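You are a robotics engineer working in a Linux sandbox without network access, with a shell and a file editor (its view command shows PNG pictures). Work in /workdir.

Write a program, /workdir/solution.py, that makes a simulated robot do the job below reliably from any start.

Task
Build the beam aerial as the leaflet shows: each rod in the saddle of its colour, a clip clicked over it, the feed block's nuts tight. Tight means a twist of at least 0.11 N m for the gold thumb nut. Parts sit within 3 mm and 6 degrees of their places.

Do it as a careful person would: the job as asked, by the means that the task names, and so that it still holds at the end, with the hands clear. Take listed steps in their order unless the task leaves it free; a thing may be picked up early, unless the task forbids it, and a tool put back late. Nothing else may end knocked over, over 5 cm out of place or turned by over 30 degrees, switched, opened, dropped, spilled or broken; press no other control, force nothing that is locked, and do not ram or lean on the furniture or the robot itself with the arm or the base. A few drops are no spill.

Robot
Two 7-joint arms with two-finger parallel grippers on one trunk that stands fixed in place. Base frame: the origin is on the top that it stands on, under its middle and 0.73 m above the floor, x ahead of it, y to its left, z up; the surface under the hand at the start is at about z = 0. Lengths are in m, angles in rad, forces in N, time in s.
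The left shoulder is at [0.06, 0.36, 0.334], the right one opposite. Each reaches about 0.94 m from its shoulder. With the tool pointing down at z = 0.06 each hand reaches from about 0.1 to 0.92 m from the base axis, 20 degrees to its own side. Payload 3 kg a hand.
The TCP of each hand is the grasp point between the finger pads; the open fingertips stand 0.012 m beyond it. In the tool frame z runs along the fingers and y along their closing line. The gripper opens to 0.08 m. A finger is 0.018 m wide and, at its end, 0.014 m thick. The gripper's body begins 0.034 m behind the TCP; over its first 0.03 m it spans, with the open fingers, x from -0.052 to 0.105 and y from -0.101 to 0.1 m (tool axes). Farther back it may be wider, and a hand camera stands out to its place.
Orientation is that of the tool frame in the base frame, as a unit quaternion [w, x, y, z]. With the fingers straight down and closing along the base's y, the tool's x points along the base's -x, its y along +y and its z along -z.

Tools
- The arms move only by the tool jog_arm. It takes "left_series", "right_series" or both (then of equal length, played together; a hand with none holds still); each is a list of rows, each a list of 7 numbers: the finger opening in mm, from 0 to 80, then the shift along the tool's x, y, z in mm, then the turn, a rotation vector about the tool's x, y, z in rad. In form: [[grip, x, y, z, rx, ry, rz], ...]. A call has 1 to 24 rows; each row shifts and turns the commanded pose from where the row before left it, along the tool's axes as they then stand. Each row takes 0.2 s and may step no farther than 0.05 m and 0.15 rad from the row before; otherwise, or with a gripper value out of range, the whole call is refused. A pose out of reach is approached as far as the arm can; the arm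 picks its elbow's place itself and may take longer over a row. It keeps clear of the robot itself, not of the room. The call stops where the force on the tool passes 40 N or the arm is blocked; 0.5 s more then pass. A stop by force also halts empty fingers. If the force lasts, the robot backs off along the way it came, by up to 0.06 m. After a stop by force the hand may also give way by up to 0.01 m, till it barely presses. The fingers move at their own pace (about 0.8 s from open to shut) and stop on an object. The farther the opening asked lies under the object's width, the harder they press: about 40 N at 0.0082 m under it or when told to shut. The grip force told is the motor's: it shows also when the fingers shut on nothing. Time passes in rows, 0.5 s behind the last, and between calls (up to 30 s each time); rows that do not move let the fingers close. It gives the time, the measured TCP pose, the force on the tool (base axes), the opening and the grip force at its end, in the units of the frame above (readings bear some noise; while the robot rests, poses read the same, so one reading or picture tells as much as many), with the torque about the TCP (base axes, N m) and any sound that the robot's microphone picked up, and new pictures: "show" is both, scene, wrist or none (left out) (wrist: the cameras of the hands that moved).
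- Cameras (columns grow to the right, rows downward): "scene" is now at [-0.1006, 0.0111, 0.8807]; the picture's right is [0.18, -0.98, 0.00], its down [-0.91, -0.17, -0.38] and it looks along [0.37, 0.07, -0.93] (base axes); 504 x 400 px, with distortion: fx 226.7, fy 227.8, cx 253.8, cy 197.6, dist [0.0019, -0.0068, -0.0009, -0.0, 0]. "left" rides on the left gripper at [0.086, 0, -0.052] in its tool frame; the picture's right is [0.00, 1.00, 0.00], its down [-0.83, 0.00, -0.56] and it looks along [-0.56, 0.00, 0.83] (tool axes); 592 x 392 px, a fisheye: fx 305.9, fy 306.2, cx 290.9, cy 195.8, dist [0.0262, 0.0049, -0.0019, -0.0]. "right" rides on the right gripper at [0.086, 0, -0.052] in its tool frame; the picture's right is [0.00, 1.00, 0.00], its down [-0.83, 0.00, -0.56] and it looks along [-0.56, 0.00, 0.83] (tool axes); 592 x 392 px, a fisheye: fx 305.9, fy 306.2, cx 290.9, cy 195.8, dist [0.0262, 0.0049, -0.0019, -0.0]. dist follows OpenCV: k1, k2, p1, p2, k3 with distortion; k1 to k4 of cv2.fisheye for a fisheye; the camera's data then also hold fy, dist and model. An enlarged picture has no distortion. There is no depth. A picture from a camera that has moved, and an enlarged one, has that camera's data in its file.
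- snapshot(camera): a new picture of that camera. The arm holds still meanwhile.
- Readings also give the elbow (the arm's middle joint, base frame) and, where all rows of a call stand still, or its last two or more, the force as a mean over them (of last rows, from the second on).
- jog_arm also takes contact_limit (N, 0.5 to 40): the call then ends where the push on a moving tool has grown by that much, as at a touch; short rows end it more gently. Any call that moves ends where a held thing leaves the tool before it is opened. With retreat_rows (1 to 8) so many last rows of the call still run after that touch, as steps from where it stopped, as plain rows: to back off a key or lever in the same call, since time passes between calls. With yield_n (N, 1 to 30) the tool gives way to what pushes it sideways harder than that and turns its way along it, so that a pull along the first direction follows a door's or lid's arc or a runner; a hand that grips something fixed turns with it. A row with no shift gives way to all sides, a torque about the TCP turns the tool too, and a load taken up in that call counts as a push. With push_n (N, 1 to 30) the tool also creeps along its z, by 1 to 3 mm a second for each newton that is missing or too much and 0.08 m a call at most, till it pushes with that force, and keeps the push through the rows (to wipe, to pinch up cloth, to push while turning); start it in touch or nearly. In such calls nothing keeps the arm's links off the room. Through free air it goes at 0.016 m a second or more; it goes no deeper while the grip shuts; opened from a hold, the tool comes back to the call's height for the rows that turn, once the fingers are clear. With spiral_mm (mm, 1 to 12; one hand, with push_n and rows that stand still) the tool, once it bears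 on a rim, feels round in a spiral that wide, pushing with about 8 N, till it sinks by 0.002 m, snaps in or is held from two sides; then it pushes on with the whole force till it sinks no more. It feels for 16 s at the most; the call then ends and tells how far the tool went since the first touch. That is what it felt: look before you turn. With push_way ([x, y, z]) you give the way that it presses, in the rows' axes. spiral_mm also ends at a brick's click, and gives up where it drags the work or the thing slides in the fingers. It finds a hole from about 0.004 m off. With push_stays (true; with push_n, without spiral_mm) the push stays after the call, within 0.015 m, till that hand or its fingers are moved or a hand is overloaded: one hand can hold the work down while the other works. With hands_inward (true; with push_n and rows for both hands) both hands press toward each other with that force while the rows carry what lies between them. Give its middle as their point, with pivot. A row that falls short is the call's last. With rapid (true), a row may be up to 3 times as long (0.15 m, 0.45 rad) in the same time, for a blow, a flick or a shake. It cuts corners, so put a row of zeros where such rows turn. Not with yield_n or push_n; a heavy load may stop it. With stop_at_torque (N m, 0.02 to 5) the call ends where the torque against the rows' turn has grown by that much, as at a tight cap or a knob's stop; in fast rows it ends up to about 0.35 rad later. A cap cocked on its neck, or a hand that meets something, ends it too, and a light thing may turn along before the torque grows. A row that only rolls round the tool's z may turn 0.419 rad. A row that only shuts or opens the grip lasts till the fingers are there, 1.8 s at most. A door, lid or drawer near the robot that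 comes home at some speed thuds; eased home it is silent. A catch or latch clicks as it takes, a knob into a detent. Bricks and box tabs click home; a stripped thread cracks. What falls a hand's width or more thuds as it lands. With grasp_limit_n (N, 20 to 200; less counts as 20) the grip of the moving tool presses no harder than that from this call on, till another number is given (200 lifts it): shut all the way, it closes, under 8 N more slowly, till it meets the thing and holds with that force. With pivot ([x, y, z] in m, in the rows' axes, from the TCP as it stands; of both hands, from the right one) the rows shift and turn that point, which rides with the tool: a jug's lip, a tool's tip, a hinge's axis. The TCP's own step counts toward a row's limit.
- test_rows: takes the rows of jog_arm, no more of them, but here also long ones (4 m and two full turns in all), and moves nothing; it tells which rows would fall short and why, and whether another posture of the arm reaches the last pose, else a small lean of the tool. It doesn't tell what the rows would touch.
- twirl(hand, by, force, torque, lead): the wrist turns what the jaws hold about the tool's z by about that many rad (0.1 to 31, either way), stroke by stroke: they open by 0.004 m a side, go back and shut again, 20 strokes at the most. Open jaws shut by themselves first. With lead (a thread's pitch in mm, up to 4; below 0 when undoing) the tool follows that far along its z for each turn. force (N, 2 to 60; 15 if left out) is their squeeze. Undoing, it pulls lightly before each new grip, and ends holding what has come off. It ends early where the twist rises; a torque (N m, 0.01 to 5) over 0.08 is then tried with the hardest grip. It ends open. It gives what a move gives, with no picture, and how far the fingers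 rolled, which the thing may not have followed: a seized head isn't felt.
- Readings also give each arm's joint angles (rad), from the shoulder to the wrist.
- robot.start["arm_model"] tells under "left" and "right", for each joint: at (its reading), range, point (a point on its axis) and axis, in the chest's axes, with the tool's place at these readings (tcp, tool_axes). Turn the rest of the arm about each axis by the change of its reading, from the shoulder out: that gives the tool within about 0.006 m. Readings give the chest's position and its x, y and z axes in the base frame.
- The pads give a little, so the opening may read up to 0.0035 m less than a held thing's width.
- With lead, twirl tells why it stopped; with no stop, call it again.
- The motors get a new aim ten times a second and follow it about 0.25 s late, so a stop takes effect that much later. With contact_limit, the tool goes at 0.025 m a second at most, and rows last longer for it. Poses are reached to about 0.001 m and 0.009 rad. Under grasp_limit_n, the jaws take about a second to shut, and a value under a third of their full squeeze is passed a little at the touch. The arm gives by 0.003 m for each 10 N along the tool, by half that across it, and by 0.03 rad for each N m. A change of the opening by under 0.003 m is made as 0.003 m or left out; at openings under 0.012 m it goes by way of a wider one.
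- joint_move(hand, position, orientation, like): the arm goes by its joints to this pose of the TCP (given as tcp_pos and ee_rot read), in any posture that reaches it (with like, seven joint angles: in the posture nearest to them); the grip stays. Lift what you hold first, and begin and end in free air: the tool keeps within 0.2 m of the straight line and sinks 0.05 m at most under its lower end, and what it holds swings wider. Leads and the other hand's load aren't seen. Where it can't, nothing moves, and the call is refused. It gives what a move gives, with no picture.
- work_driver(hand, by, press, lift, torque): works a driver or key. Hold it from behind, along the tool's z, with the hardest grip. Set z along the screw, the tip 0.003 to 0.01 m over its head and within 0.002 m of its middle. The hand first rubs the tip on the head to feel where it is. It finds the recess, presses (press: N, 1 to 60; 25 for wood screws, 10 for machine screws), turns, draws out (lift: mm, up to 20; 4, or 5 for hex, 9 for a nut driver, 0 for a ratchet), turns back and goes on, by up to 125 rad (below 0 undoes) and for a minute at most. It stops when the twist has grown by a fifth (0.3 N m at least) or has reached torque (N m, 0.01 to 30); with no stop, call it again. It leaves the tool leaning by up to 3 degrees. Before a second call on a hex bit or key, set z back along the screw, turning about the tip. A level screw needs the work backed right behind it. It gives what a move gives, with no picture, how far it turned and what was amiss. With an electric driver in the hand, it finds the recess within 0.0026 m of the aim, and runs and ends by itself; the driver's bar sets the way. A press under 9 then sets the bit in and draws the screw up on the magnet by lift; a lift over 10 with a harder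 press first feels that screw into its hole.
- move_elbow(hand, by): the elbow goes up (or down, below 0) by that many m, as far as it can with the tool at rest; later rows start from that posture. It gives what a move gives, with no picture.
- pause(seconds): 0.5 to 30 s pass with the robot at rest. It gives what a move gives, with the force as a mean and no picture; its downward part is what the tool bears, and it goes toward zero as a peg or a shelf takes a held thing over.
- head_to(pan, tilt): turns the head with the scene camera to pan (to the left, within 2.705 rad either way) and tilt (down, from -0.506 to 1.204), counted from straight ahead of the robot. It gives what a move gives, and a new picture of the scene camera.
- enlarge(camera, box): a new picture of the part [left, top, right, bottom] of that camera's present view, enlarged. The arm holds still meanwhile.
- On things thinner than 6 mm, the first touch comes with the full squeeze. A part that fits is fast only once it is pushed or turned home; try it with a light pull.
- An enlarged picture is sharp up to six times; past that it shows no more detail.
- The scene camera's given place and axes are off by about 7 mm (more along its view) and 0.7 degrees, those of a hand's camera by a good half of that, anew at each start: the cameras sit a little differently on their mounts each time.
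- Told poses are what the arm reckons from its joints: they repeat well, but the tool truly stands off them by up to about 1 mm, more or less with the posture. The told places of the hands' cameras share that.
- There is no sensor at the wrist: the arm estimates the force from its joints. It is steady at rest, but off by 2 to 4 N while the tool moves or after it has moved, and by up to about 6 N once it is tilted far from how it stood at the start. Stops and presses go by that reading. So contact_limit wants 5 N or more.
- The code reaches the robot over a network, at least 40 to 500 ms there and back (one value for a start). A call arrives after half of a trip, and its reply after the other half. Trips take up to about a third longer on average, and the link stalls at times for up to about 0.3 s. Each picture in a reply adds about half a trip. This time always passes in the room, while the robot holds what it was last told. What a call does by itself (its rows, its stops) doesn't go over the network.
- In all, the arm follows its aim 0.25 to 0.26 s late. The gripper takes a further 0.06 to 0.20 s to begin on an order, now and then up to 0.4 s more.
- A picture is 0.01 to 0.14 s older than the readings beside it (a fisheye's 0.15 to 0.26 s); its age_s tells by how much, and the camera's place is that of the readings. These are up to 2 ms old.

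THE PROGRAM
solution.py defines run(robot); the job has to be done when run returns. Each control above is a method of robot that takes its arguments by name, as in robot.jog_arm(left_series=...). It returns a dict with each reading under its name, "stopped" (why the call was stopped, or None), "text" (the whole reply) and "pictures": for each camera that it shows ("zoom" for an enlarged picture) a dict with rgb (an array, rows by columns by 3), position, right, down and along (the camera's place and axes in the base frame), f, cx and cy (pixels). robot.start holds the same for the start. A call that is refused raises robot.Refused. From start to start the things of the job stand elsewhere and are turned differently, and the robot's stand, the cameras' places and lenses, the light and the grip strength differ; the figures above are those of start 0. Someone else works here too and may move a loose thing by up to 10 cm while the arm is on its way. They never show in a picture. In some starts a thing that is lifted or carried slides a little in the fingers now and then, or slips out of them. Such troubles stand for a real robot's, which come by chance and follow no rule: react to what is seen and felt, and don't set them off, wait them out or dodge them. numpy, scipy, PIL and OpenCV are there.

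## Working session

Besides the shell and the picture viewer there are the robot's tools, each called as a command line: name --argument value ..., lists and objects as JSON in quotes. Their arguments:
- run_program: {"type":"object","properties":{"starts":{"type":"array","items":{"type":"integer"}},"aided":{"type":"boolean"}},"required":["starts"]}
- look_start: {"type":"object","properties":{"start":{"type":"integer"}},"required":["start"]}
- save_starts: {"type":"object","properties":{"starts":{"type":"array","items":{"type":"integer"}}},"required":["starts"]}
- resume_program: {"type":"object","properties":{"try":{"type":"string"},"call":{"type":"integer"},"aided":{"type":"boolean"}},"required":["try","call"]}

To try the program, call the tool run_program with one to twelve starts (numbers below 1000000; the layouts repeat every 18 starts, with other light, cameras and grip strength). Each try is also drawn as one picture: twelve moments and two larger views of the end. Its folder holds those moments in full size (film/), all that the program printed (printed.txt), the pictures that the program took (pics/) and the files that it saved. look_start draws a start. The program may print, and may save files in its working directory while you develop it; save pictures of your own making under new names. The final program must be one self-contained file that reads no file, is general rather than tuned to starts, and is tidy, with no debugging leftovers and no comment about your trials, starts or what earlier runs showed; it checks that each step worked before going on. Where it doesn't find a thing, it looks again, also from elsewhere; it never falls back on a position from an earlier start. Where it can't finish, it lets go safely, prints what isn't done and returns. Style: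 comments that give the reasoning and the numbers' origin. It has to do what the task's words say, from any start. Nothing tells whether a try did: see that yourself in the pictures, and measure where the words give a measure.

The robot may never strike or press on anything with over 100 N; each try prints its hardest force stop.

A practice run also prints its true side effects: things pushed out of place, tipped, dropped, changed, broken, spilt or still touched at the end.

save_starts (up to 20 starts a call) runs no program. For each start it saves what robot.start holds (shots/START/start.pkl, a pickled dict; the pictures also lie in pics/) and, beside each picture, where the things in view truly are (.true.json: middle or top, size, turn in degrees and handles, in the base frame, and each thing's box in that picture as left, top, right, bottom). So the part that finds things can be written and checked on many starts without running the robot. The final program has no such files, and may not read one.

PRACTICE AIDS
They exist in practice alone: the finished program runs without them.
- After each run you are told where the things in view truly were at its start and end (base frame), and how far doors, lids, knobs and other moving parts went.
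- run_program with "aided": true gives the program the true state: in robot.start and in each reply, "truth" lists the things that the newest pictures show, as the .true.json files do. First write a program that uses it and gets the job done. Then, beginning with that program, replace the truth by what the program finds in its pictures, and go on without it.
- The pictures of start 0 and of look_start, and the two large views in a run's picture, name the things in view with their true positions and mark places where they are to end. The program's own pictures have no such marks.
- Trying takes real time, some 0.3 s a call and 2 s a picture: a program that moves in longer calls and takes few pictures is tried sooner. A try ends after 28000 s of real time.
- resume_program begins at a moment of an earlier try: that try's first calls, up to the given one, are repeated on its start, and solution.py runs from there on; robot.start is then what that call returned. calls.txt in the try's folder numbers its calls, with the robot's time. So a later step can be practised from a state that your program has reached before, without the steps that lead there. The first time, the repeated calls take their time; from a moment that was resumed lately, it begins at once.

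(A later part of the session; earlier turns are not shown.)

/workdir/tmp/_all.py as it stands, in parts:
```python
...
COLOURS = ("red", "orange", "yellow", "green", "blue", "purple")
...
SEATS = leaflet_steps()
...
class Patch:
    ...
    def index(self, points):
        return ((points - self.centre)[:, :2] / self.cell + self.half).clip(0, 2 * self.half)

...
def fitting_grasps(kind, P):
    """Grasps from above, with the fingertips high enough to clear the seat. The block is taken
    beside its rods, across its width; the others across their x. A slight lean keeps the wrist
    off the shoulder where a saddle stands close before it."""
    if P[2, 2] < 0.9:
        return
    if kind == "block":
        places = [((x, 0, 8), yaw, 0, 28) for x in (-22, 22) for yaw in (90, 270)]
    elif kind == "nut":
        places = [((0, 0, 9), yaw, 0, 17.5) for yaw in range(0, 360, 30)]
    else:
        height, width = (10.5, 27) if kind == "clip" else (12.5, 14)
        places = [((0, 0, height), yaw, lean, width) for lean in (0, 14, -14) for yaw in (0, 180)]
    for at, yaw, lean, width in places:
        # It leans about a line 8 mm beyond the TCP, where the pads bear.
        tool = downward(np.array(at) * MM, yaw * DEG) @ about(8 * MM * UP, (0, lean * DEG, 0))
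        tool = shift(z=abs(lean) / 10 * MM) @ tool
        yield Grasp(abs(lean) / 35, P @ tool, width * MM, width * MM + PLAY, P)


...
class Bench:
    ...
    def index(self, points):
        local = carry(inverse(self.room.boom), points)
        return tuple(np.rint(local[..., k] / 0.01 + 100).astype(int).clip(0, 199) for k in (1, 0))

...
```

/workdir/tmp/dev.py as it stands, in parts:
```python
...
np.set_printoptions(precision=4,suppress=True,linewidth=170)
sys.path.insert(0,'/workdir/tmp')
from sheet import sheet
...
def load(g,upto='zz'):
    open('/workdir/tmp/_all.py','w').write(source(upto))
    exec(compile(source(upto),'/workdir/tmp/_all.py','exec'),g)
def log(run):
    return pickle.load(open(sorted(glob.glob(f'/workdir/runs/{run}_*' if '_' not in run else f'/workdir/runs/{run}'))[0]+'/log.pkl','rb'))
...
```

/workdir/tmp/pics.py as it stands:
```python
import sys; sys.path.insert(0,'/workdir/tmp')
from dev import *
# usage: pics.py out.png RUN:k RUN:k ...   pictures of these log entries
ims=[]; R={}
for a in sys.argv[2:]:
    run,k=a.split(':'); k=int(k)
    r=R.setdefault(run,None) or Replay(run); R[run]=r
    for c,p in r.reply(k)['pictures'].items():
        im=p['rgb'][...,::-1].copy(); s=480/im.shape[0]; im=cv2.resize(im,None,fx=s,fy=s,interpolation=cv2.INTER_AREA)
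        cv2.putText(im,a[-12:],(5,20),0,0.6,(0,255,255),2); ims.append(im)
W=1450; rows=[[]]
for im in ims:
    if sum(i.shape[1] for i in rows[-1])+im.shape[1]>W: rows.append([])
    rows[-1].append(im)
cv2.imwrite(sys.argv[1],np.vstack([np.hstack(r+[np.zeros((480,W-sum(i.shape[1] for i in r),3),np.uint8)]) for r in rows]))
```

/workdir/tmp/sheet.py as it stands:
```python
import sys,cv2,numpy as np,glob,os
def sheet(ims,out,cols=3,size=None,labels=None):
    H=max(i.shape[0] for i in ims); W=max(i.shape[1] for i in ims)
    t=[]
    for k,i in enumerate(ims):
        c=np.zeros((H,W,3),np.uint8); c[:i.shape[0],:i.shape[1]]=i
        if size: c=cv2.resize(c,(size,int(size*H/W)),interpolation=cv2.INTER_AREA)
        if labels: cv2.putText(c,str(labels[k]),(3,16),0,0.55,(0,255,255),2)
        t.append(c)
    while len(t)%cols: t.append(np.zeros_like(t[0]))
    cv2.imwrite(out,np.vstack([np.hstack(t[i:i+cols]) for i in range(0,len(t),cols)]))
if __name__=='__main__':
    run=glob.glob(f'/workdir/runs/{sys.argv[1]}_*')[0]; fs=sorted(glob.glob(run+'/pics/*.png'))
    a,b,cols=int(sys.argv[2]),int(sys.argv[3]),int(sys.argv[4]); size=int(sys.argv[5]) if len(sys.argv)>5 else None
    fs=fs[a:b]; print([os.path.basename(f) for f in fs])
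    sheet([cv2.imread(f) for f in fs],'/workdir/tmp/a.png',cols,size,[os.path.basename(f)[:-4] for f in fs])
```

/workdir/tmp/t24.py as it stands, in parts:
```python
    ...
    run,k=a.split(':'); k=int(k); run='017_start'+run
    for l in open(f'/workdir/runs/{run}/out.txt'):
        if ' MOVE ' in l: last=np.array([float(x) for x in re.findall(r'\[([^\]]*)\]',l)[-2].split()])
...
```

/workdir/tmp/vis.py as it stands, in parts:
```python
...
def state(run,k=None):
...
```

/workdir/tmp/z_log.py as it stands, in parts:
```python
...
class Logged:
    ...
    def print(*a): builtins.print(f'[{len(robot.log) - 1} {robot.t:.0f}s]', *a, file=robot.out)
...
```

```bash
cd /workdir; python3 - <<'E'
import sys,glob,collections,re; sys.path.insert(0,'/workdir/tmp')
from dev import *
for run in sorted(glob.glob('/workdir/runs/01[79]_*')):
    run=run.split('/')[-1]
    for k,(name,kw,r) in enumerate(log(run)):
        if isinstance(r,str): print(run,k,name,r[:200]); continue
        for l in r.get('text','').split('\n'):
            if 'out of reach' in l: print(run,k,l[:20],l[l.index('can:'):][:200])
E
python3 - <<'E'
import sys; sys.path.insert(0,'/workdir/tmp')
from dev import *
print(log('019_start9')[94][2]['text'])
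E
```

```text
017_start0 74 joint_move REFUSED it found no way there; nothing moved
017_start0 573 joint_move REFUSED it found no way there; nothing moved
017_start0 575 joint_move REFUSED it found no way there; nothing moved
017_start0 577 joint_move REFUSED it found no way there; nothing moved
017_start0 579 joint_move REFUSED it found no way there; nothing moved
017_start0 581 joint_move REFUSED it found no way there; nothing moved
017_start0 583 joint_move REFUSED it found no way there; nothing moved
017_start0 585 joint_move REFUSED it found no way there; nothing moved
017_start0 586 joint_move REFUSED it found no way there; nothing moved
017_start0 588 joint_move REFUSED it found no way there; nothing moved
017_start0 590 joint_move REFUSED it found no way there; nothing moved
017_start1 43 joint_move REFUSED it found no way there; nothing moved
017_start1 45 joint_move REFUSED it found no way there; nothing moved
017_start1 47 joint_move REFUSED it found no way there; nothing moved
017_start1 49 joint_move REFUSED it found no way there; nothing moved
017_start1 51 joint_move REFUSED it found no way there; nothing moved
017_start1 53 joint_move REFUSED it found no way there; nothing moved
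017_start1 55 joint_move REFUSED it found no way there; nothing moved
017_start1 57 joint_move REFUSED it found no way there; nothing moved
017_start1 59 joint_move REFUSED it found no way there; nothing moved
017_start1 61 joint_move REFUSED it found no way there; nothing moved
017_start1 62 joint_move REFUSED it found no way there; nothing moved
017_start1 95 joint_move REFUSED it found no way there; nothing moved
017_start1 97 joint_move REFUSED it found no way there; nothing moved
017_start1 99 joint_move REFUSED it found no way there; nothing moved
017_start1 101 joint_move REFUSED it found no way there; nothing moved
017_start1 103 joint_move REFUSED it found no way there; nothing moved
017_start1 105 joint_move REFUSED it found no way there; nothing moved
017_start1 107 joint_move REFUSED it found no way there; nothing moved
017_start1 109 joint_move REFUSED it found no way there; nothing moved
017_start1 111 joint_move REFUSED it found no way there; nothing moved
017_start1 113 joint_move REFUSED it found no way there; nothing moved
017_start1 114 joint_move REFUSED it found no way there; nothing moved
017_start1 116 joint_move REFUSED it found no way there; nothing moved
017_start1 118 joint_move REFUSED it found no way there; nothing moved
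017_start1 120 joint_move REFUSED it found no way there; nothing moved
017_start1 122 joint_move REFUSED it found no way there; nothing moved
017_start1 124 joint_move REFUSED it found no way there; nothing moved
017_start1 126 joint_move REFUSED it found no way there; nothing moved
017_start1 128 joint_move REFUSED it found no way there; nothing moved
017_start1 130 joint_move REFUSED it found no way there; nothing moved
017_start1 132 joint_move REFUSED it found no way there; nothing moved
017_start1 166 joint_move REFUSED it found no way there; nothing moved
017_start1 168 joint_move REFUSED it found no way there; nothing moved
017_start1 170 joint_move REFUSED it found no way there; nothing moved
017_start1 172 joint_move REFUSED it found no way there; nothing moved
017_start1 174 joint_move REFUSED it found no way there; nothing moved
017_start1 176 joint_move REFUSED it found no way there; nothing moved
017_start1 178 joint_move REFUSED it found no way there; nothing moved
017_start1 180 joint_move REFUSED it found no way there; nothing moved
017_start1 182 joint_move REFUSED it found no way there; nothing moved
017_start1 184 joint_move REFUSED it found no way there; nothing moved
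017_start1 189 joint_move REFUSED it found no way there; nothing moved
017_start1 191 joint_move REFUSED it found no way there; nothing moved
017_start1 193 joint_move REFUSED it found no way there; nothing moved
017_start1 195 joint_move REFUSED it found no way there; nothing moved
017_start1 197 joint_move REFUSED it found no way there; nothing moved
017_start1 199 joint_move REFUSED it found no way there; nothing moved
017_start1 201 joint_move REFUSED it found no way there; nothing moved
017_start1 203 joint_move REFUSED it found no way there; nothing moved
017_start1 205 joint_move REFUSED it found no way there; nothing moved
017_start1 207 joint_move REFUSED it found no way there; nothing moved
017_start1 307 joint_move REFUSED it found no way there; nothing moved
017_start1 309 joint_move REFUSED it found no way there; nothing moved
017_start1 311 joint_move REFUSED it found no way there; nothing moved
017_start1 312 joint_move REFUSED it found no way there; nothing moved
017_start1 314 joint_move REFUSED it found no way there; nothing moved
017_start1 315 joint_move REFUSED it found no way there; nothing moved
017_start1 316 joint_move REFUSED it found no way there; nothing moved
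017_start1 317 joint_move REFUSED it found no way there; nothing moved
017_start1 318 joint_move REFUSED it found no way there; nothing moved
017_start1 319 joint_move REFUSED it found no way there; nothing moved
017_start1 334 joint_move REFUSED it found no way there; nothing moved
017_start1 336 joint_move REFUSED it found no way there; nothing moved
017_start1 338 joint_move REFUSED it found no way there; nothing moved
017_start1 339 joint_move REFUSED it found no way there; nothing moved
017_start1 340 joint_move REFUSED it found no way there; nothing moved
017_start1 342 joint_move REFUSED it found no way there; nothing moved
017_start1 343 joint_move REFUSED it found no way there; nothing moved
017_start1 344 joint_move REFUSED it found no way there; nothing moved
017_start1 345 joint_move REFUSED it found no way there; nothing moved
017_start1 346 joint_move REFUSED it found no way there; nothing moved
017_start1 472 joint_move REFUSED it found no way there; nothing moved
017_start1 474 joint_move REFUSED it found no way there; nothing moved
017_start1 476 joint_move REFUSED it found no way there; nothing moved
017_start1 478 joint_move REFUSED it found no way there; nothing moved
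017_start1 480 joint_move REFUSED it found no way there; nothing moved
017_start1 482 joint_move REFUSED it found no way there; nothing moved
017_start1 484 joint_move REFUSED it found no way there; nothing moved
017_start1 486 joint_move REFUSED it found no way there; nothing moved
017_start1 488 joint_move REFUSED it found no way there; nothing moved
017_start1 490 joint_move REFUSED it found no way there; nothing moved
017_start2 75 left hand out of rea can: row 3 (row 3: the arm would meet the robot's body; short by 0.005 m and 0.0 rad)
017_start2 81 left hand out of rea can: row 3 (row 3: the arm would meet the robot's body; short by 0.003 m and 0.0 rad)
017_start2 87 left hand out of rea can: row 3 (row 3: the arm would meet the robot's body; short by 0.003 m and 0.0 rad)
017_start2 92 left hand out of rea can: row 3 (row 3: the arm would meet the robot's body; short by 0.004 m and 0.0 rad)
017_start2 98 left hand out of rea can: row 3 (row 3: the arm would meet the robot's body; short by 0.005 m and 0.0 rad)
017_start2 103 left hand out of rea can: row 3 (row 3: the arm would meet the robot's body; short by 0.006 m and 0.0 rad)
017_start2 123 left hand out of rea can: row 3 (row 3: the arm would meet the robot's body; short by 0.007 m and 0.0 rad)
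017_start2 128 left hand out of rea can: row 3 (row 3: the arm would meet the robot's body; short by 0.007 m and 0.0 rad)
017_start7 349 joint_move REFUSED it found no way there; nothing moved
017_start7 412 joint_move REFUSED it found no way there; nothing moved
017_start7 414 joint_move REFUSED it found no way there; nothing moved
017_start7 416 joint_move REFUSED it found no way there; nothing moved
017_start7 418 joint_move REFUSED it found no way there; nothing moved
017_start7 420 joint_move REFUSED it found no way there; nothing moved
017_start7 422 joint_move REFUSED it found no way there; nothing moved
017_start7 424 joint_move REFUSED it found no way there; nothing moved
017_start7 426 joint_move REFUSED it found no way there; nothing moved
017_start7 428 joint_move REFUSED it found no way there; nothing moved
017_start7 430 joint_move REFUSED it found no way there; nothing moved
017_start7 434 joint_move REFUSED it found no way there; nothing moved
017_start7 436 joint_move REFUSED it found no way there; nothing moved
017_start7 438 joint_move REFUSED it found no way there; nothing moved
017_start7 440 joint_move REFUSED it found no way there; nothing moved
017_start7 442 joint_move REFUSED it found no way there; nothing moved
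017_start7 444 joint_move REFUSED it found no way there; nothing moved
017_start7 446 joint_move REFUSED it found no way there; nothing moved
017_start7 448 joint_move REFUSED it found no way there; nothing moved
017_start7 450 joint_move REFUSED it found no way there; nothing moved
017_start7 452 joint_move REFUSED it found no way there; nothing moved
017_start7 493 joint_move REFUSED it found no way there; nothing moved
017_start7 495 joint_move REFUSED it found no way there; nothing moved
017_start7 497 joint_move REFUSED it found no way there; nothing moved
017_start7 499 joint_move REFUSED it found no way there; nothing moved
017_start7 501 joint_move REFUSED it found no way there; nothing moved
017_start7 503 joint_move REFUSED it found no way there; nothing moved
017_start7 505 joint_move REFUSED it found no way there; nothing moved
017_start7 507 joint_move REFUSED it found no way there; nothing moved
017_start7 509 joint_move REFUSED it found no way there; nothing moved
017_start7 511 joint_move REFUSED it found no way there; nothing moved
017_start7 515 joint_move REFUSED it found no way there; nothing moved
017_start7 517 joint_move REFUSED it found no way there; nothing moved
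017_start7 519 joint_move REFUSED it found no way there; nothing moved
017_start7 521 joint_move REFUSED it found no way there; nothing moved
017_start7 523 joint_move REFUSED it found no way there; nothing moved
017_start7 525 joint_move REFUSED it found no way there; nothing moved
017_start7 527 joint_move REFUSED it found no way there; nothing moved
017_start7 529 joint_move REFUSED it found no way there; nothing moved
017_start7 531 joint_move REFUSED it found no way there; nothing moved
017_start7 533 joint_move REFUSED it found no way there; nothing moved
017_start7 574 joint_move REFUSED it found no way there; nothing moved
017_start7 576 joint_move REFUSED it found no way there; nothing moved
017_start7 578 joint_move REFUSED it found no way there; nothing moved
017_start7 580 joint_move REFUSED it found no way there; nothing moved
017_start7 582 joint_move REFUSED it found no way there; nothing moved
017_start7 584 joint_move REFUSED it found no way there; nothing moved
017_start7 586 joint_move REFUSED it found no way there; nothing moved
017_start7 588 joint_move REFUSED it found no way there; nothing moved
017_start7 590 joint_move REFUSED it found no way there; nothing moved
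017_start7 592 joint_move REFUSED it found no way there; nothing moved
017_start7 596 joint_move REFUSED it found no way there; nothing moved
017_start7 598 joint_move REFUSED it found no way there; nothing moved
017_start7 600 joint_move REFUSED it found no way there; nothing moved
017_start7 602 joint_move REFUSED it found no way there; nothing moved
017_start7 604 joint_move REFUSED it found no way there; nothing moved
017_start7 606 joint_move REFUSED it found no way there; nothing moved
017_start7 608 joint_move REFUSED it found no way there; nothing moved
017_start7 610 joint_move REFUSED it found no way there; nothing moved
017_start7 612 joint_move REFUSED it found no way there; nothing moved
017_start7 614 joint_move REFUSED it found no way there; nothing moved
017_start7 655 joint_move REFUSED it found no way there; nothing moved
017_start7 657 joint_move REFUSED it found no way there; nothing moved
017_start7 659 joint_move REFUSED it found no way there; nothing moved
017_start7 661 joint_move REFUSED it found no way there; nothing moved
017_start7 663 joint_move REFUSED it found no way there; nothing moved
017_start7 665 joint_move REFUSED it found no way there; nothing moved
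017_start7 667 joint_move REFUSED it found no way there; nothing moved
017_start7 669 joint_move REFUSED it found no way there; nothing moved
017_start7 671 joint_move REFUSED it found no way there; nothing moved
017_start7 673 joint_move REFUSED it found no way there; nothing moved
017_start7 677 joint_move REFUSED it found no way there; nothing moved
017_start7 679 joint_move REFUSED it found no way there; nothing moved
017_start7 681 joint_move REFUSED it found no way there; nothing moved
017_start7 683 joint_move REFUSED it found no way there; nothing moved
017_start7 685 joint_move REFUSED it found no way there; nothing moved
017_start7 687 joint_move REFUSED it found no way there; nothing moved
017_start7 689 joint_move REFUSED it found no way there; nothing moved
017_start7 691 joint_move REFUSED it found no way there; nothing moved
017_start7 693 joint_move REFUSED it found no way there; nothing moved
017_start7 695 joint_move REFUSED it found no way there; nothing moved
017_start7 736 joint_move REFUSED it found no way there; nothing moved
017_start7 738 joint_move REFUSED it found no way there; nothing moved
017_start7 740 joint_move REFUSED it found no way there; nothing moved
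017_start7 742 joint_move REFUSED it found no way there; nothing moved
017_start7 744 joint_move REFUSED it found no way there; nothing moved
017_start7 746 joint_move REFUSED it found no way there; nothing moved
017_start7 748 joint_move REFUSED it found no way there; nothing moved
017_start7 750 joint_move REFUSED it found no way there; nothing moved
017_start7 752 joint_move REFUSED it found no way there; nothing moved
017_start7 754 joint_move REFUSED it found no way there; nothing moved
017_start7 758 joint_move REFUSED it found no way there; nothing moved
017_start7 760 joint_move REFUSED it found no way there; nothing moved
017_start7 762 joint_move REFUSED it found no way there; nothing moved
017_start7 764 joint_move REFUSED it found no way there; nothing moved
017_start7 766 joint_move REFUSED it found no way there; nothing moved
017_start7 768 joint_move REFUSED it found no way there; nothing moved
017_start7 770 joint_move REFUSED it found no way there; nothing moved
017_start7 772 joint_move REFUSED it found no way there; nothing moved
017_start7 774 joint_move REFUSED it found no way there; nothing moved
017_start7 776 joint_move REFUSED it found no way there; nothing moved
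017_start7 817 joint_move REFUSED it found no way there; nothing moved
017_start7 819 joint_move REFUSED it found no way there; nothing moved
017_start7 821 joint_move REFUSED it found no way there; nothing moved
017_start7 823 joint_move REFUSED it found no way there; nothing moved
017_start7 825 joint_move REFUSED it found no way there; nothing moved
017_start7 827 joint_move REFUSED it found no way there; nothing moved
017_start7 829 joint_move REFUSED it found no way there; nothing moved
017_start7 831 joint_move REFUSED it found no way there; nothing moved
017_start7 833 joint_move REFUSED it found no way there; nothing moved
017_start7 835 joint_move REFUSED it found no way there; nothing moved
017_start7 963 joint_move REFUSED it found no way there; nothing moved
017_start7 965 joint_move REFUSED it found no way there; nothing moved
017_start7 967 joint_move REFUSED it found no way there; nothing moved
017_start7 969 joint_move REFUSED it found no way there; nothing moved
017_start7 971 joint_move REFUSED it found no way there; nothing moved
017_start7 973 joint_move REFUSED it found no way there; nothing moved
017_start7 975 joint_move REFUSED it found no way there; nothing moved
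017_start7 977 joint_move REFUSED it found no way there; nothing moved
017_start7 979 joint_move REFUSED it found no way there; nothing moved
017_start7 981 joint_move REFUSED it found no way there; nothing moved
017_start7 985 joint_move REFUSED it found no way there; nothing moved
017_start7 987 joint_move REFUSED it found no way there; nothing moved
017_start7 989 joint_move REFUSED it found no way there; nothing moved
017_start7 991 joint_move REFUSED it found no way there; nothing moved
017_start7 993 joint_move REFUSED it found no way there; nothing moved
017_start7 995 joint_move REFUSED it found no way there; nothing moved
017_start7 997 joint_move REFUSED it found no way there; nothing moved
017_start7 999 joint_move REFUSED it found no way there; nothing moved
017_start7 1001 joint_move REFUSED it found no way there; nothing moved
017_start7 1003 joint_move REFUSED it found no way there; nothing moved
017_start7 1044 joint_move REFUSED it found no way there; nothing moved
017_start7 1046 joint_move REFUSED it found no way there; nothing moved
017_start7 1048 joint_move REFUSED it found no way there; nothing moved
017_start7 1050 joint_move REFUSED it found no way there; nothing moved
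017_start7 1052 joint_move REFUSED it found no way there; nothing moved
017_start7 1054 joint_move REFUSED it found no way there; nothing moved
017_start7 1056 joint_move REFUSED it found no way there; nothing moved
017_start7 1058 joint_move REFUSED it found no way there; nothing moved
017_start7 1060 joint_move REFUSED it found no way there; nothing moved
017_start7 1062 joint_move REFUSED it found no way there; nothing moved
017_start7 1108 joint_move REFUSED it found no way there; nothing moved
017_start7 1110 joint_move REFUSED it found no way there; nothing moved
017_start7 1112 joint_move REFUSED it found no way there; nothing moved
017_start7 1114 joint_move REFUSED it found no way there; nothing moved
017_start7 1116 joint_move REFUSED it found no way there; nothing moved
017_start7 1118 joint_move REFUSED it found no way there; nothing moved
017_start7 1120 joint_move REFUSED it found no way there; nothing moved
017_start7 1122 joint_move REFUSED it found no way there; nothing moved
017_start7 1124 joint_move REFUSED it found no way there; nothing moved
017_start7 1126 joint_move REFUSED it found no way there; nothing moved
017_start7 1130 joint_move REFUSED it found no way there; nothing moved
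017_start7 1132 joint_move REFUSED it found no way there; nothing moved
017_start7 1134 joint_move REFUSED it found no way there; nothing moved
017_start7 1136 joint_move REFUSED it found no way there; nothing moved
017_start7 1138 joint_move REFUSED it found no way there; nothing moved
017_start7 1140 joint_move REFUSED it found no way there; nothing moved
017_start7 1142 joint_move REFUSED it found no way there; nothing moved
017_start7 1144 joint_move REFUSED it found no way there; nothing moved
017_start7 1146 joint_move REFUSED it found no way there; nothing moved
017_start7 1148 joint_move REFUSED it found no way there; nothing moved
017_start7 1190 joint_move REFUSED it found no way there; nothing moved
017_start7 1192 joint_move REFUSED it found no way there; nothing moved
017_start7 1194 joint_move REFUSED it found no way there; nothing moved
017_start7 1196 joint_move REFUSED it found no way there; nothing moved
017_start7 1198 joint_move REFUSED it found no way there; nothing moved
017_start7 1200 joint_move REFUSED it found no way there; nothing moved
017_start7 1202 joint_move REFUSED it found no way there; nothing moved
017_start7 1204 joint_move REFUSED it found no way there; nothing moved
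017_start7 1206 joint_move REFUSED it found no way there; nothing moved
017_start7 1208 joint_move REFUSED it found no way there; nothing moved
017_start7 1253 joint_move REFUSED it found no way there; nothing moved
017_start7 1255 joint_move REFUSED it found no way there; nothing moved
017_start7 1257 joint_move REFUSED it found no way there; nothing moved
017_start7 1259 joint_move REFUSED it found no way there; nothing moved
017_start7 1261 joint_move REFUSED it found no way there; nothing moved
017_start7 1263 joint_move REFUSED it found no way there; nothing moved
017_start7 1265 joint_move REFUSED it found no way there; nothing moved
017_start7 1267 joint_move REFUSED it found no way there; nothing moved
017_start7 1269 joint_move REFUSED it found no way there; nothing moved
017_start7 1271 joint_move REFUSED it found no way there; nothing moved
017_start7 1275 joint_move REFUSED it found no way there; nothing moved
017_start7 1277 joint_move REFUSED it found no way there; nothing moved
017_start7 1279 joint_move REFUSED it found no way there; nothing moved
017_start7 1281 joint_move REFUSED it found no way there; nothing moved
017_start7 1283 joint_move REFUSED it found no way there; nothing moved
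017_start7 1285 joint_move REFUSED it found no way there; nothing moved
017_start7 1287 joint_move REFUSED it found no way there; nothing moved
017_start7 1289 joint_move REFUSED it found no way there; nothing moved
017_start7 1291 joint_move REFUSED it found no way there; nothing moved
017_start7 1293 joint_move REFUSED it found no way there; nothing moved
017_start7 1334 joint_move REFUSED it found no way there; nothing moved
017_start7 1336 joint_move REFUSED it found no way there; nothing moved
017_start7 1338 joint_move REFUSED it found no way there; nothing moved
017_start7 1340 joint_move REFUSED it found no way there; nothing moved
017_start7 1342 joint_move REFUSED it found no way there; nothing moved
017_start7 1344 joint_move REFUSED it found no way there; nothing moved
017_start7 1346 joint_move REFUSED it found no way there; nothing moved
017_start7 1348 joint_move REFUSED it found no way there; nothing moved
017_start7 1350 joint_move REFUSED it found no way there; nothing moved
017_start7 1352 joint_move REFUSED it found no way there; nothing moved
017_start7 1397 joint_move REFUSED it found no way there; nothing moved
017_start7 1399 joint_move REFUSED it found no way there; nothing moved
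017_start7 1401 joint_move REFUSED it found no way there; nothing moved
017_start7 1403 joint_move REFUSED it found no way there; nothing moved
017_start7 1405 joint_move REFUSED it found no way there; nothing moved
017_start7 1407 joint_move REFUSED it found no way there; nothing moved
017_start7 1409 joint_move REFUSED it found no way there; nothing moved
017_start7 1411 joint_move REFUSED it found no way there; nothing moved
017_start7 1413 joint_move REFUSED it found no way there; nothing moved
017_start7 1415 joint_move REFUSED it found no way there; nothing moved
017_start7 1419 joint_move REFUSED it found no way there; nothing moved
017_start7 1421 joint_move REFUSED it found no way there; nothing moved
017_start7 1423 joint_move REFUSED it found no way there; nothing moved
017_start7 1425 joint_move REFUSED it found no way there; nothing moved
017_start7 1427 joint_move REFUSED it found no way there; nothing moved
017_start7 1429 joint_move REFUSED it found no way there; nothing moved
017_start7 1431 joint_move REFUSED it found no way there; nothing moved
017_start7 1433 joint_move REFUSED it found no way there; nothing moved
017_start7 1435 joint_move REFUSED it found no way there; nothing moved
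017_start7 1437 joint_move REFUSED it found no way there; nothing moved
019_start5 424 joint_move REFUSED it found no way there; nothing moved
019_start6 345 joint_move REFUSED it found no way there; nothing moved
019_start6 469 right hand out of re can: row 3 (row 3: the arm would meet the robot's body; short by 0.008 m and 0.0 rad)
019_start6 476 right hand out of re can: row 3 (row 3: the arm would meet the robot's body; short by 0.008 m and 0.0 rad)
019_start8 166 joint_move REFUSED it found no way there; nothing moved
019_start8 167 joint_move REFUSED it found no way there; nothing moved
019_start8 168 joint_move REFUSED it found no way there; nothing moved
019_start8 407 left hand out of rea can: row 3 (row 3: the arm would meet the robot's body; short by 0.008 m and 0.0 rad)
019_start8 414 left hand out of rea can: row 3 (row 3: the arm would meet the robot's body; short by 0.008 m and 0.0 rad)
019_start8 474 left hand out of rea can: row 3 (row 3: the arm would meet the robot's body; short by 0.006 m and 0.0 rad)
019_start8 481 left hand out of rea can: row 3 (row 3: the arm would meet the robot's body; short by 0.006 m and 0.0 rad)
019_start8 521 joint_move REFUSED it found no way there; nothing moved
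019_start9 2 joint_move REFUSED it found no way there; nothing moved
019_start9 201 joint_move REFUSED it found no way there; nothing moved
019_start9 317 joint_move REFUSED it found no way there; nothing moved
019_start9 319 joint_move REFUSED it found no way there; nothing moved
019_start9 320 joint_move REFUSED it found no way there; nothing moved
t: 218.2
left_tcp_pos: [0.1292, 0.7538, 0.7197]
left_ee_rot: [-0.001, -0.641, 0.768, -0.002]
left_force: [-1.4, -0.7, -0.7]
left_moment: [0.17, -0.28, 0.01]
left_gripper_width: 0.0801
left_gripper_force: 0.1
left_joint angles: [-1.332, -0.18, -0.051, 1.213, -0.009, 2.112, 0.005]
left_elbow: [0.0622, 0.3851, 0.66]
right_tcp_pos: [0.4849, -0.3364, 0.017]
right_ee_rot: [0.1, -0.626, 0.769, 0.083]
right_force: [-0.1, 0.4, 1.0]
right_moment: [0.02, -0.11, 0.01]
right_gripper_width: 0.0276
right_gripper_force: 42.9
right_joint angles: [-0.609, 0.49, 0.552, 2.611, 0.134, 0.082, -1.614]
right_elbow: [0.2579, -0.4449, 0.5801]
right joints allow a turn about the tool's z of: [4.363, -2.967]
chest position: [-0.0001, -0.0001, 0.3339]
chest axes: [[1.0, 0.0, 0.0], [0.0, 1.0, 0.0], [0.0, 0.0, 1.0]]
head pan, tilt: [0.0, 1.199]
stops so far: 1, the hardest at 40 N
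stopped in row 3 (right hand): the force on the tool passed its limit at 40 N (the readings are from after the stop); the commanded pose is now the measured one
```

```bash
cd /workdir; export OMP_NUM_THREADS=1; for s in 3 4 5 6 8 9; do grep -B2 "lowered \(red\|orange\|blue\)" runs/019_start$s/out.txt | grep -v "^--" | grep -v boom | sed 's/  */ /g; s/\([0-9]\.[0-9]\)[0-9]*/\1/g' | paste - - | cut -c1-170; done; python3 tmp/pics.py tmp/a.png 019_start9:186 019_start3:162 019_start9:192
```

```text
[158 673s] grip 0.8 [-0.9 -0.6 -0.9] [0.0 1.2 0.0] | slid 0.8 [ 1.0 -0.6 -1.7] [ 0.0 -0.7 0.0]	[159 676s] . jog_arm stopped in row 9 (left hand): the force on the tool ch
[159 676s] lowered red 3.5 [ 0.2 -0.3 ]	[162 678s] grip 0.8 [ 0.1 -0.2 -0.1] [ 0.0 0.0 -0.0] | slid 0.8 [ 0.4 -0.2 -0.3] [ 0.0 -0.4 -0.0]
[163 681s] . jog_arm stopped in row 8 (left hand): the force on the tool changed by as much as was asked; the commanded pose now lies on the row's line, as far along as t
[193 745s] grip 0.7 [-0.6 -0.7 -0.6] [-0.1 1.4 -0.2] | slid 0.7 [-0.1 -0.7 -0.9] [-0.1 2.2 -0.1]	[194 749s] . jog_arm stopped in row 9 (right hand): the force on the tool
[194 749s] lowered orange 0.3 [0.0 0.8]	[260 863s] grip 0.7 [ 0.1 -0.9 -0.5 ] [0.0 1.2 0.0] | slid 0.7 [ 0.7 -0.9 -0.9] [0.0 1.0 0.0]
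[261 867s] . jog_arm stopped in row 10 (left hand): the force on the tool changed by as much as was asked; the commanded pose now lies on the row's line, as far along as 
[120 520s] grip 0.8 [ 1.0 0.0 -0.6] [0.0 1.4 0.0] | slid 0.8 [ 2.4 0.0 -1.6] [0.0 1.3 0.0]	[121 522s] . jog_arm stopped in row 9 (left hand): the force on the tool change
[121 522s] lowered red 0.3 [-0.1 0.1]	[137 545s] grip 0.7 [-0.0 -0.1 -0.4] [0.0 1.9 0.2] | slid 0.6 [-4.4 -0.5 3.9] [ 0.1 -1.0 -0.0]
[138 547s] . jog_arm stopped in row 9 (left hand): the force on the tool changed by as much as was asked; the commanded pose now lies on the row's line, as far along as t
[141 549s] grip 0.7 [ 0.2 -0.0 0.0] [-0.0 0.7 -0.0] | slid 0.7 [-1.2 -0.0 0.6] [0.0 2.8 0.0]	[142 552s] . jog_arm stopped in row 9 (left hand): the force on the tool chan
[142 552s] lowered orange 1.0 [-0.1 -0.3]	[195 641s] grip 0.7 [ 0.6 0.2 -0.7] [-0.0 0.6 -0.1] | slid 0.7 [ 1.9 0.2 -0.6] [-0.0 1.9 -0.0]
[196 644s] . jog_arm stopped in row 9 (left hand): the force on the tool changed by as much as was asked; the commanded pose now lies on the row's line, as far along as t
[173 696s] grip 0.8 [-0.3 -0.1 -0.3 ] [-0.0 1.4 -0.0] | slid 0.8 [-0.0 -0.1 -0.6] [ 0.0 1.8 -0.0]	[174 699s] . jog_arm stopped in row 8 (left hand): the force on the tool
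[174 699s] lowered red 3.8 [ 1.0 -0.7]	[177 701s] grip 0.8 [ 0.0 0.0 -0.2] [0.0 0.2 0.1] | slid 0.8 [ 0.4 0.0 -0.5 ] [0.0 0.3 0.1]
[178 704s] . jog_arm stopped in row 9 (left hand): the force on the tool changed by as much as was asked; the commanded pose now lies on the row's line, as far along as t
[193 733s] grip 0.7 [-0.3 0.1 -0.3] [ 0.0 1.0 -0.1] | slid 0.7 [ 0.1 0.1 -0.7] [ 0.0 1.6 -0.1]	[194 736s] . jog_arm stopped in row 9 (right hand): the force on the tool c
[194 736s] lowered orange 0.2 [ 0.0 -0.2]	[261 874s] grip 0.8 [ 0.5 0.4 -0.7] [ 0.0 -1.2 -0.1] | slid 0.8 [ 1.5 0.4 -2.5] [-0.0 0.2 -0.1]
[262 877s] . jog_arm stopped in row 9 (right hand): the force on the tool changed by as much as was asked; the commanded pose now lies on the row's line, as far along as 
[124 600s] grip 0.8 [ 0.4 -0.8 -0.6] [-0.0 1.1 0.0 ] | slid 0.8 [ 1.0 -0.8 -0.9] [-0.0 1.1 0.0]	[125 604s] . jog_arm stopped in row 9 (left hand): the force on the tool c
[125 604s] lowered red 0.4 [-0.1 0.1]	[140 631s] grip 0.6 [-0.1 -0.5 -0.8] [-0.0 -0.6 -0.3] | slid 0.7 [ 1.0 -0.6 -2.2] [-0.0 -2.4 -0.3]
[141 634s] . jog_arm stopped in row 10 (right hand): the force on the tool changed by as much as was asked; the commanded pose now lies on the row's line, as far along as
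[216 773s] grip 0.6 [ 0.3 0.1 -0.6] [-0.0 1.2 0.0] | slid 0.7 [ 1.2 0.1 -1.1] [-0.0 1.4 0.0]	[217 776s] . jog_arm stopped in row 9 (left hand): the force on the tool chan
[217 776s] lowered blue 0.9 [ 0.1 -0.0]	
[153 654s] grip 0.8 [ 0.5 -0.3 -0.4 ] [ 0.0 1.2 -0.2] | slid 0.8 [ 1.2 -0.4 -1.9] [ 0.0 -1.4 -0.1]	[154 658s] . jog_arm stopped in row 9 (right hand): the force on the to
[154 658s] lowered red 0.8 [0.6 0.0]	[173 688s] grip 0.7 [ 0.3 -0.4 -0.3] [-0.1 1.1 -0.1] | slid 0.8 [ 1.0 -0.4 -0.8] [-0.1 1.1 -0.1]
[174 691s] . jog_arm stopped in row 9 (right hand): the force on the tool changed by as much as was asked; the commanded pose now lies on the row's line, as far along as 
[274 863s] grip 0.7 [ 1.0 -0.7 -0.4] [-0.1 1.3 -0.1] | slid 0.8 [ 2.2 -0.8 -2.2] [-0.0 -0.4 -0.0]	[275 867s] . jog_arm stopped in row 9 (right hand): the force on the too
[275 867s] lowered blue 0.2 [-0.1 0.3]	
[182 688s] grip 0.8 [ 0.2 1.0 -0.9] [ 0.0 -1.1 -0.0 ] | slid 0.8 [ 0.9 1.0 -1.3] [ 0.0 -0.0 -0.0]	[183 692s] . jog_arm stops so far: 1, the hardest at 40 N | stopped in r
[183 692s] lowered red 4.2 [ 0.5 -0.4]	[186 694s] grip 0.8 [ 0.3 0.3 -0.2 ] [ 0.0 0.0 -0.0] | slid 0.8 [ 0.5 0.3 -1.6] [-0.0 0.6 -0.0]
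[187 697s] . jog_arm stops so far: 1, the hardest at 40 N | stopped in row 8 (left hand): the force on the tool changed by as much as was asked; the commanded pose now li
[206 739s] grip 0.7 [-0.8 -0.4 0.7] [-0.2 -2.1 0.2] | slid 0.7 [-1.8 -0.6 -1.9 ] [-0.1 1.9 0.1]	[207 742s] . jog_arm stops so far: 1, the hardest at 40 N | stopped in row
[207 742s] lowered orange 1.8 [0.0 0.0]	[251 817s] grip 0.7 [ 0.4 -0.5 -0.2] [-0.0 1.6 -0.0 ] | slid 0.7 [ 0.8 -0.5 -0.6] [-0.0 2.0 -0.0]
[252 820s] . jog_arm stops so far: 1, the hardest at 40 N | stopped in row 9 (right hand): the force on the tool changed by as much as was asked; the commanded pose now l
```

View /workdir/tmp/a.png

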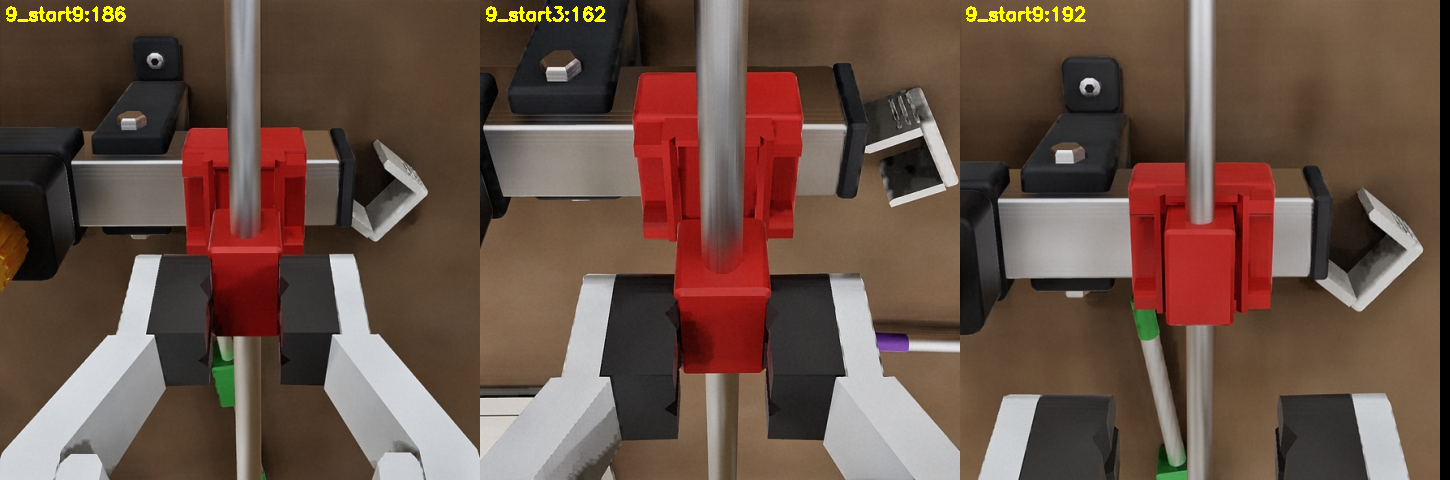

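```bash
cd /workdir; cat tmp/dev.py; python3 - <<'E'
import re,glob,numpy as np
np.set_printoptions(precision=2,suppress=True,linewidth=200)
import sys; sys.path.insert(0,'/workdir/tmp')
from dev import *
load(globals())
rows={}
for f in sorted(glob.glob('/workdir/runs/019*/out.txt')):
    L=log(f.split('/')[-2]); g=np.zeros(6)
    for l in open(f):
        k=int(l[1:l.index(' ')]); nums=[float(x) for x in re.findall(r'-?\d+\.\d*',l[l.index(']'):])]
        if ' MOVE ' in l: hand=l.split()[4]; g=np.zeros(6); low=[]
        if '  boom' in l: b=nums
        if '  grip' in l: g+=nums[1:7] if nums[7]<=nums[0]+.05 else nums[8:14]; b0=b; k0=k
        if 'lowered' in l: low.append(nums[0]); kind=l.split()[3]; kl=k
        if 'in place' in l: ip=nums
        if 'BUILT' in l:
            r=L[kl][2]; w,x,y,z=r[hand+'_ee_rot']; R=Rotation.from_quat([x,y,z,w]).as_matrix()
            # tool x / y level directions
            bx=np.array(b0[1:4])@R
            rows.setdefault('rod' if kind in COLOURS else kind,[]).append([*g[:3],g[4],*bx,low[0],*np.abs(ip[2:4]),ip[4],ip[5]])
            if low[0]>2: print(f[-15:-8],kind,hand,g[:3],bx,low,R[:,0])
for k,v in rows.items(): v=np.array(v); print(k,len(v),'grip xyz ry | boom in tool | low | inplace |x| |y| z ang\n',np.median(v,0),'\n',v.std(0))
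E
```

```text
import sys,glob,pickle,json,os,time
import numpy as np, cv2
np.set_printoptions(precision=4,suppress=True,linewidth=170)
sys.path.insert(0,'/workdir/tmp')
from sheet import sheet
def source(upto='zz'):
    return ''.join(open(f).read() for f in sorted(glob.glob('/workdir/src/*.py')) if os.path.basename(f)<=upto+'zzz')
def load(g,upto='zz'):
    open('/workdir/tmp/_all.py','w').write(source(upto))
    exec(compile(source(upto),'/workdir/tmp/_all.py','exec'),g)
def log(run):
    return pickle.load(open(sorted(glob.glob(f'/workdir/runs/{run}_*' if '_' not in run else f'/workdir/runs/{run}'))[0]+'/log.pkl','rb'))
def overlay(g,view,things,k=1,blockers=()):
    im=cv2.resize(view.rgb[...,::-1],None,fx=k,fy=k,interpolation=cv2.INTER_CUBIC).copy()
    for solids,T in things:
        P,n,o=g['edges_seen'](view,solids,T,blockers)
        uv=(view.project(g['carry'](T,P))+0.5)*k-0.5
        for (u,v),oo in zip(uv,o): cv2.circle(im,(int(u*16),int(v*16)),20,(255,0,255) if oo else (255,128,0),-1,cv2.LINE_AA,4)
    return im
class Replay:
    """Gives back the logged replies of a run, in order."""
    class Refused(Exception): pass
    def __init__(s,run):
        s.dir=sorted(glob.glob(f'/workdir/runs/{run}*'))[0]; s.log=pickle.load(open(s.dir+'/log.pkl','rb')); s.k=0
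        nums=sorted({int(os.path.basename(f).split('_')[0]) for f in glob.glob(s.dir+'/pics/*.png')})
        s.num=dict(zip([k for k,(n,a,r) in enumerate(s.log) if not isinstance(r,str) and r.get('pictures')],nums)); s.start=s.reply(0)
    def reply(s,k):
        r=s.log[k][2]
        if isinstance(r,str): raise s.Refused(r)
        r=dict(r)
        if r.get('pictures'):
            r['pictures']={c:dict(p,rgb=s.rgb(k,c)) for c,p in r['pictures'].items()}
        return r
    def rgb(s,k,c):
        return cv2.imread(f'{s.dir}/pics/{s.num[k]:03d}_{c}.png')[...,::-1].copy()
    def seek(s,name,after=0,**kw):
        s.k=next(k for k,(n,a,r) in enumerate(s.log) if k>after and n==name and all(a.get(x)==y for x,y in kw.items()))-1
    def __getattr__(s,name):
        def call(**kw):
            s.k+=1
            if s.k>=len(s.log): raise EOFError('end of log')
            assert s.log[s.k][0]==name,(s.k,name,s.log[s.k][0])
            return s.reply(s.k)
        return call
_start3 red left [-0.7137 -0.9127 -1.1762] [-0.5581 -0.7168 -0.2323] [3.5, 3.6] [-0.9997 -0.002  -0.024 ]
_start3 yellow right [ 0.6207 -0.71   -1.1613] [-0.5399 -0.552  -0.308 ] [3.1, 0.9] [ 0.9657  0.     -0.2598]
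_start4 orange left [ 0.1667 -0.2009 -0.4053] [-0.2379 -0.1099  0.0129] [3.6, 1.0] [ 0.9989  0.006  -0.046 ]
_start4 yellow left [ 0.0513  0.0425 -0.6721] [-0.0312  0.2587 -0.1908] [3.4, 0.8] [ 0.999  0.008 -0.044]
_start4 clip right [ 1.3846 -1.0798  0.3007] [-0.9681 -0.1499 -0.046 ] [2.8, 0.1] [ 1.    -0.006 -0.008]
_start5 red left [-0.3908 -0.0948 -0.6606] [-0.4722 -0.1804 -0.0881] [3.8, 1.0] [-0.9994  0.0021 -0.034 ]
_start5 yellow right [ 0.379 -0.211 -1.221] [-0.2313 -0.3416 -0.241 ] [3.3, 1.2] [-0.9994 -0.0019 -0.036 ]
_start5 green right [ 0.6951 -0.7696 -0.3969] [-0.1531 -0.7672  0.0799] [3.4, 0.6] [ 0.9997  0.0021 -0.026 ]
_start6 clip left [ 0.1314 -1.0421 -0.3509] [ 0.525   0.1028 -0.0419] [3.6, 0.7] [ 0.9687 -0.006  -0.2481]
_start8 yellow right [ 1.1145 -0.5079 -0.1773] [-0.0411 -0.1398  0.0213] [3.2, 0.7] [ 0.9995 -0.0041 -0.032 ]
_start8 green right [ 0.5321 -0.3494 -0.5212] [-0.3166  0.048   0.0576] [3.7, 0.9] [ 0.9995 -0.006  -0.032 ]
_start8 clip left [-0.3982 -0.4221  0.1249] [ 0.044  -0.0276 -0.1575] [4.0, 0.3] [-1.     0.006 -0.006]
_start9 red left [ 0.5666  1.3474 -1.2101] [-0.6748 -0.6173 -0.1826] [4.2, 4.6] [-0.9651  0.0097  0.2618]
_start9 clip left [ 0.5206 -0.981   0.053 ] [ 0.9865  0.8157 -0.1695] [2.6, 0.5] [ 0.9646  0.0059 -0.2637]
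_start9 clip right [ 0.5023 -0.5248 -0.4965] [-0.1789 -0.3122 -0.1883] [3.6, 0.6] [ 1.     0.002 -0.008]
block 6 grip xyz ry | boom in tool | low | inplace |x| |y| z ang
 [-0.2493 -0.1926 -0.177  -0.3988 -0.1686 -0.2673  0.077   0.5     0.8133  0.4193 -0.164   0.5   ] 
 [0.883  1.2979 0.4275 0.1487 0.2333 0.5226 0.1061 0.3786 0.3211 0.1574 0.1994 0.2363]
nut 12 grip xyz ry | boom in tool | low | inplace |x| |y| z ang
 [-0.1607 -0.0643 -0.0975  1.1341  0.3948  0.0243 -0.0558 -0.3     0.248   0.1131 -0.2074  1.3   ] 
 [0.4004 0.7093 0.3936 0.2092 0.7973 0.2873 0.2708 0.421  0.129  0.2185 0.1555 0.3451]
rod 36 grip xyz ry | boom in tool | low | inplace |x| |y| z ang
 [ 0.3966 -0.3742 -0.6292  1.3693 -0.1549 -0.0904 -0.1257  0.85    0.3071  0.2271  0.2509  1.7   ] 
 [0.5842 0.5649 0.3842 1.1526 0.4501 0.3984 0.1661 1.3395 0.1653 0.1972 0.1909 0.5209]
clip 36 grip xyz ry | boom in tool | low | inplace |x| |y| z ang
 [-0.3661 -0.0544 -0.1534  0.6001 -0.0827  0.0388 -0.1709  0.4     0.0354  0.0947  0.146   0.6   ] 
 [0.7957 0.4739 0.4716 0.6402 0.4793 0.4138 0.1254 1.0585 0.0313 0.0843 0.1998 0.2917]
```

```bash
cd /workdir; cat tmp/vis.py; cat tmp/states.py
```

```text
"""Rebuilds a job's state at a log entry, for vision tests."""
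import sys; sys.path.insert(0,'/workdir/tmp')
from dev import *
load(globals())
LAY=pickle.load(open('/workdir/tmp/layouts.pkl','rb'))
def state(run,k=None):
    s=pickle.load(open(f'/workdir/tmp/st/{run}.pkl','rb')); R=Replay(run); job=Job(R); S=job.sight
    job.room.boom,job.room.leaflet,S.fix,S.table,S.scene=s['boom'],s['leaflet'],s['fix']['scene'],s['table']['scene'],s['scene']
    k=k or s['k']
    r=next(r for n,a,r in R.log[k::-1] if not isinstance(r,str) and 'left_tcp_pos' in r)
    for a in job.arms: a.note(r); a.fix,a.table,a.boom=s['fix'][a.hand],s['table'][a.hand],s['booms'][a.hand]; a.aim=a.tcp
    S.bench=Bench(job.room)
    if k==s['k']: return job,View(s['mosaic'],S.fix),None
    arm=job.arms[HANDS.index(R.log[k][1]['camera'])]
    return job,View(list(R.reply(k)['pictures'].values())[0],arm.fix),arm
"""Replays a run's preparation to get calibrations, and saves its mosaics and hand views."""
import sys; sys.path.insert(0,'/workdir/tmp')
from dev import *
load(globals())
def build(run):
    R=Replay(run); job=Job(R); L=R.log; S=job.sight
    heads=[k for k,(n,a,r) in enumerate(L) if n=='head_to']
    S.scene=R.reply(heads[0])['pictures']['scene']; S.table=table_colour(S.scene['rgb']); S.find_fixtures()
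    seen={h:[] for h in HANDS}; arms=dict(zip(HANDS,job.arms)); views=[]
    def note(k):
        r=L[k][2]
        if not isinstance(r,str) and 'left_tcp_pos' in r:
            for a in job.arms: a.note(r)
    for k in range(heads[1]):
        note(k)
        if L[k][0]=='enlarge' and L[k][1]['camera'] in HANDS:
            a=arms[L[k][1]['camera']]; v=View(R.reply(k)['pictures']['zoom']); a.table=table_colour(v.rgb)
            T,sh=place_boom(v,a.table,job.room.boom,a.solids())
            if sh>0.4: seen[a.hand].append((v,T,a.solids()))
    for a in job.arms: a.fix,a.boom=calibrate(*zip(*seen[a.hand]))
    mean=(job.arms[0].boom+job.arms[1].boom)/2; job.room.boom=pose(mean[:3,3]*[1,1,0],bearing(mean[:3,0])*UP)
    R.k=heads[1]-1; S.turn_head(0,1.2); 
    # tiles
    k=heads[1]+1; tiles=[]
    while k<len(L) and L[k][0]=='enlarge' and L[k][1]['camera']=='scene': tiles.append(k); k+=1
    class Tiles:
        def enlarge(s,camera,box):
            k=min(tiles,key=lambda k:np.abs(np.array(L[k][1]['box'])-box).sum()); return R.reply(k)
    S.robot=Tiles(); view=S.mosaic()
    T,sh=place_boom(view,S.table,job.room.boom,[]); S.fix=calibrate([view],[T],[[]],job.room.boom)[0]; S.find_fixtures()
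    return dict(run=run,boom=job.room.boom,leaflet=job.room.leaflet,fix={'scene':S.fix,**{a.hand:a.fix for a in job.arms}},table={'scene':S.table,**{a.hand:a.table for a in job.arms}},
        booms={a.hand:a.boom for a in job.arms},mosaic=view.picture,scene=S.scene,joints={a.hand:a.joints for a in job.arms},k=tiles[-1])
if __name__=='__main__':
    os.makedirs('tmp/st',exist_ok=True)
    for run in sys.argv[1:]:
        try: s=build(run)
        except Exception as e: print(run,'failed',repr(e)); continue
        pickle.dump(s,open(f'tmp/st/{run}.pkl','wb')); print(run,s['boom'][:3,3],s['mosaic']['rgb'].shape)
```

```bash
cd /workdir; export OMP_NUM_THREADS=1 OPENBLAS_NUM_THREADS=1; (python3 tmp/states.py 019_start3 019_start4 019_start5 & python3 tmp/states.py 019_start6 019_start8 019_start9; wait) 
cat > tmp/t30.py <<'E'
from vis import *
import re
def data():
    out=[]
    for run in ['019_start%d'%s for s in (3,4,5,6,8,9)]:
        built=[]
        for l in open(f'/workdir/runs/{run}/out.txt'):
            if 'BUILT' in l:
                k=int(l[1:l.index(' ')]); seat=next(s for s in SEATS if l.strip().endswith('BUILT '+s.name))
                job,view,arm=state(run,k); view.smooth=None
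                out.append((run,k,seat.name,view.picture,arm.fix,arm.boom,arm.tcp,arm.width,list(built))); built.append(seat.name)
    return out
if __name__=='__main__': pickle.dump(data(),open('/workdir/tmp/inplace.pkl','wb'))
E
cd tmp; python3 t30.py; ls -la inplace.pkl
```

```text
019_start6 [ 0.3287 -0.0427  0.    ] (799, 1998, 3)
019_start8 [ 0.3809 -0.142  -0.    ] (805, 1839, 3)
019_start9 [0.3795 0.0089 0.    ] (737, 1744, 3)
019_start3 [ 0.3816 -0.1919  0.    ] (685, 1593, 3)
019_start4 [ 0.3805  0.0088 -0.    ] (746, 1704, 3)
019_start5 [ 0.3807 -0.0921 -0.    ] (777, 1743, 3)
-rw-r--r-- 1 agent agent 94713122 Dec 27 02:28 inplace.pkl
```

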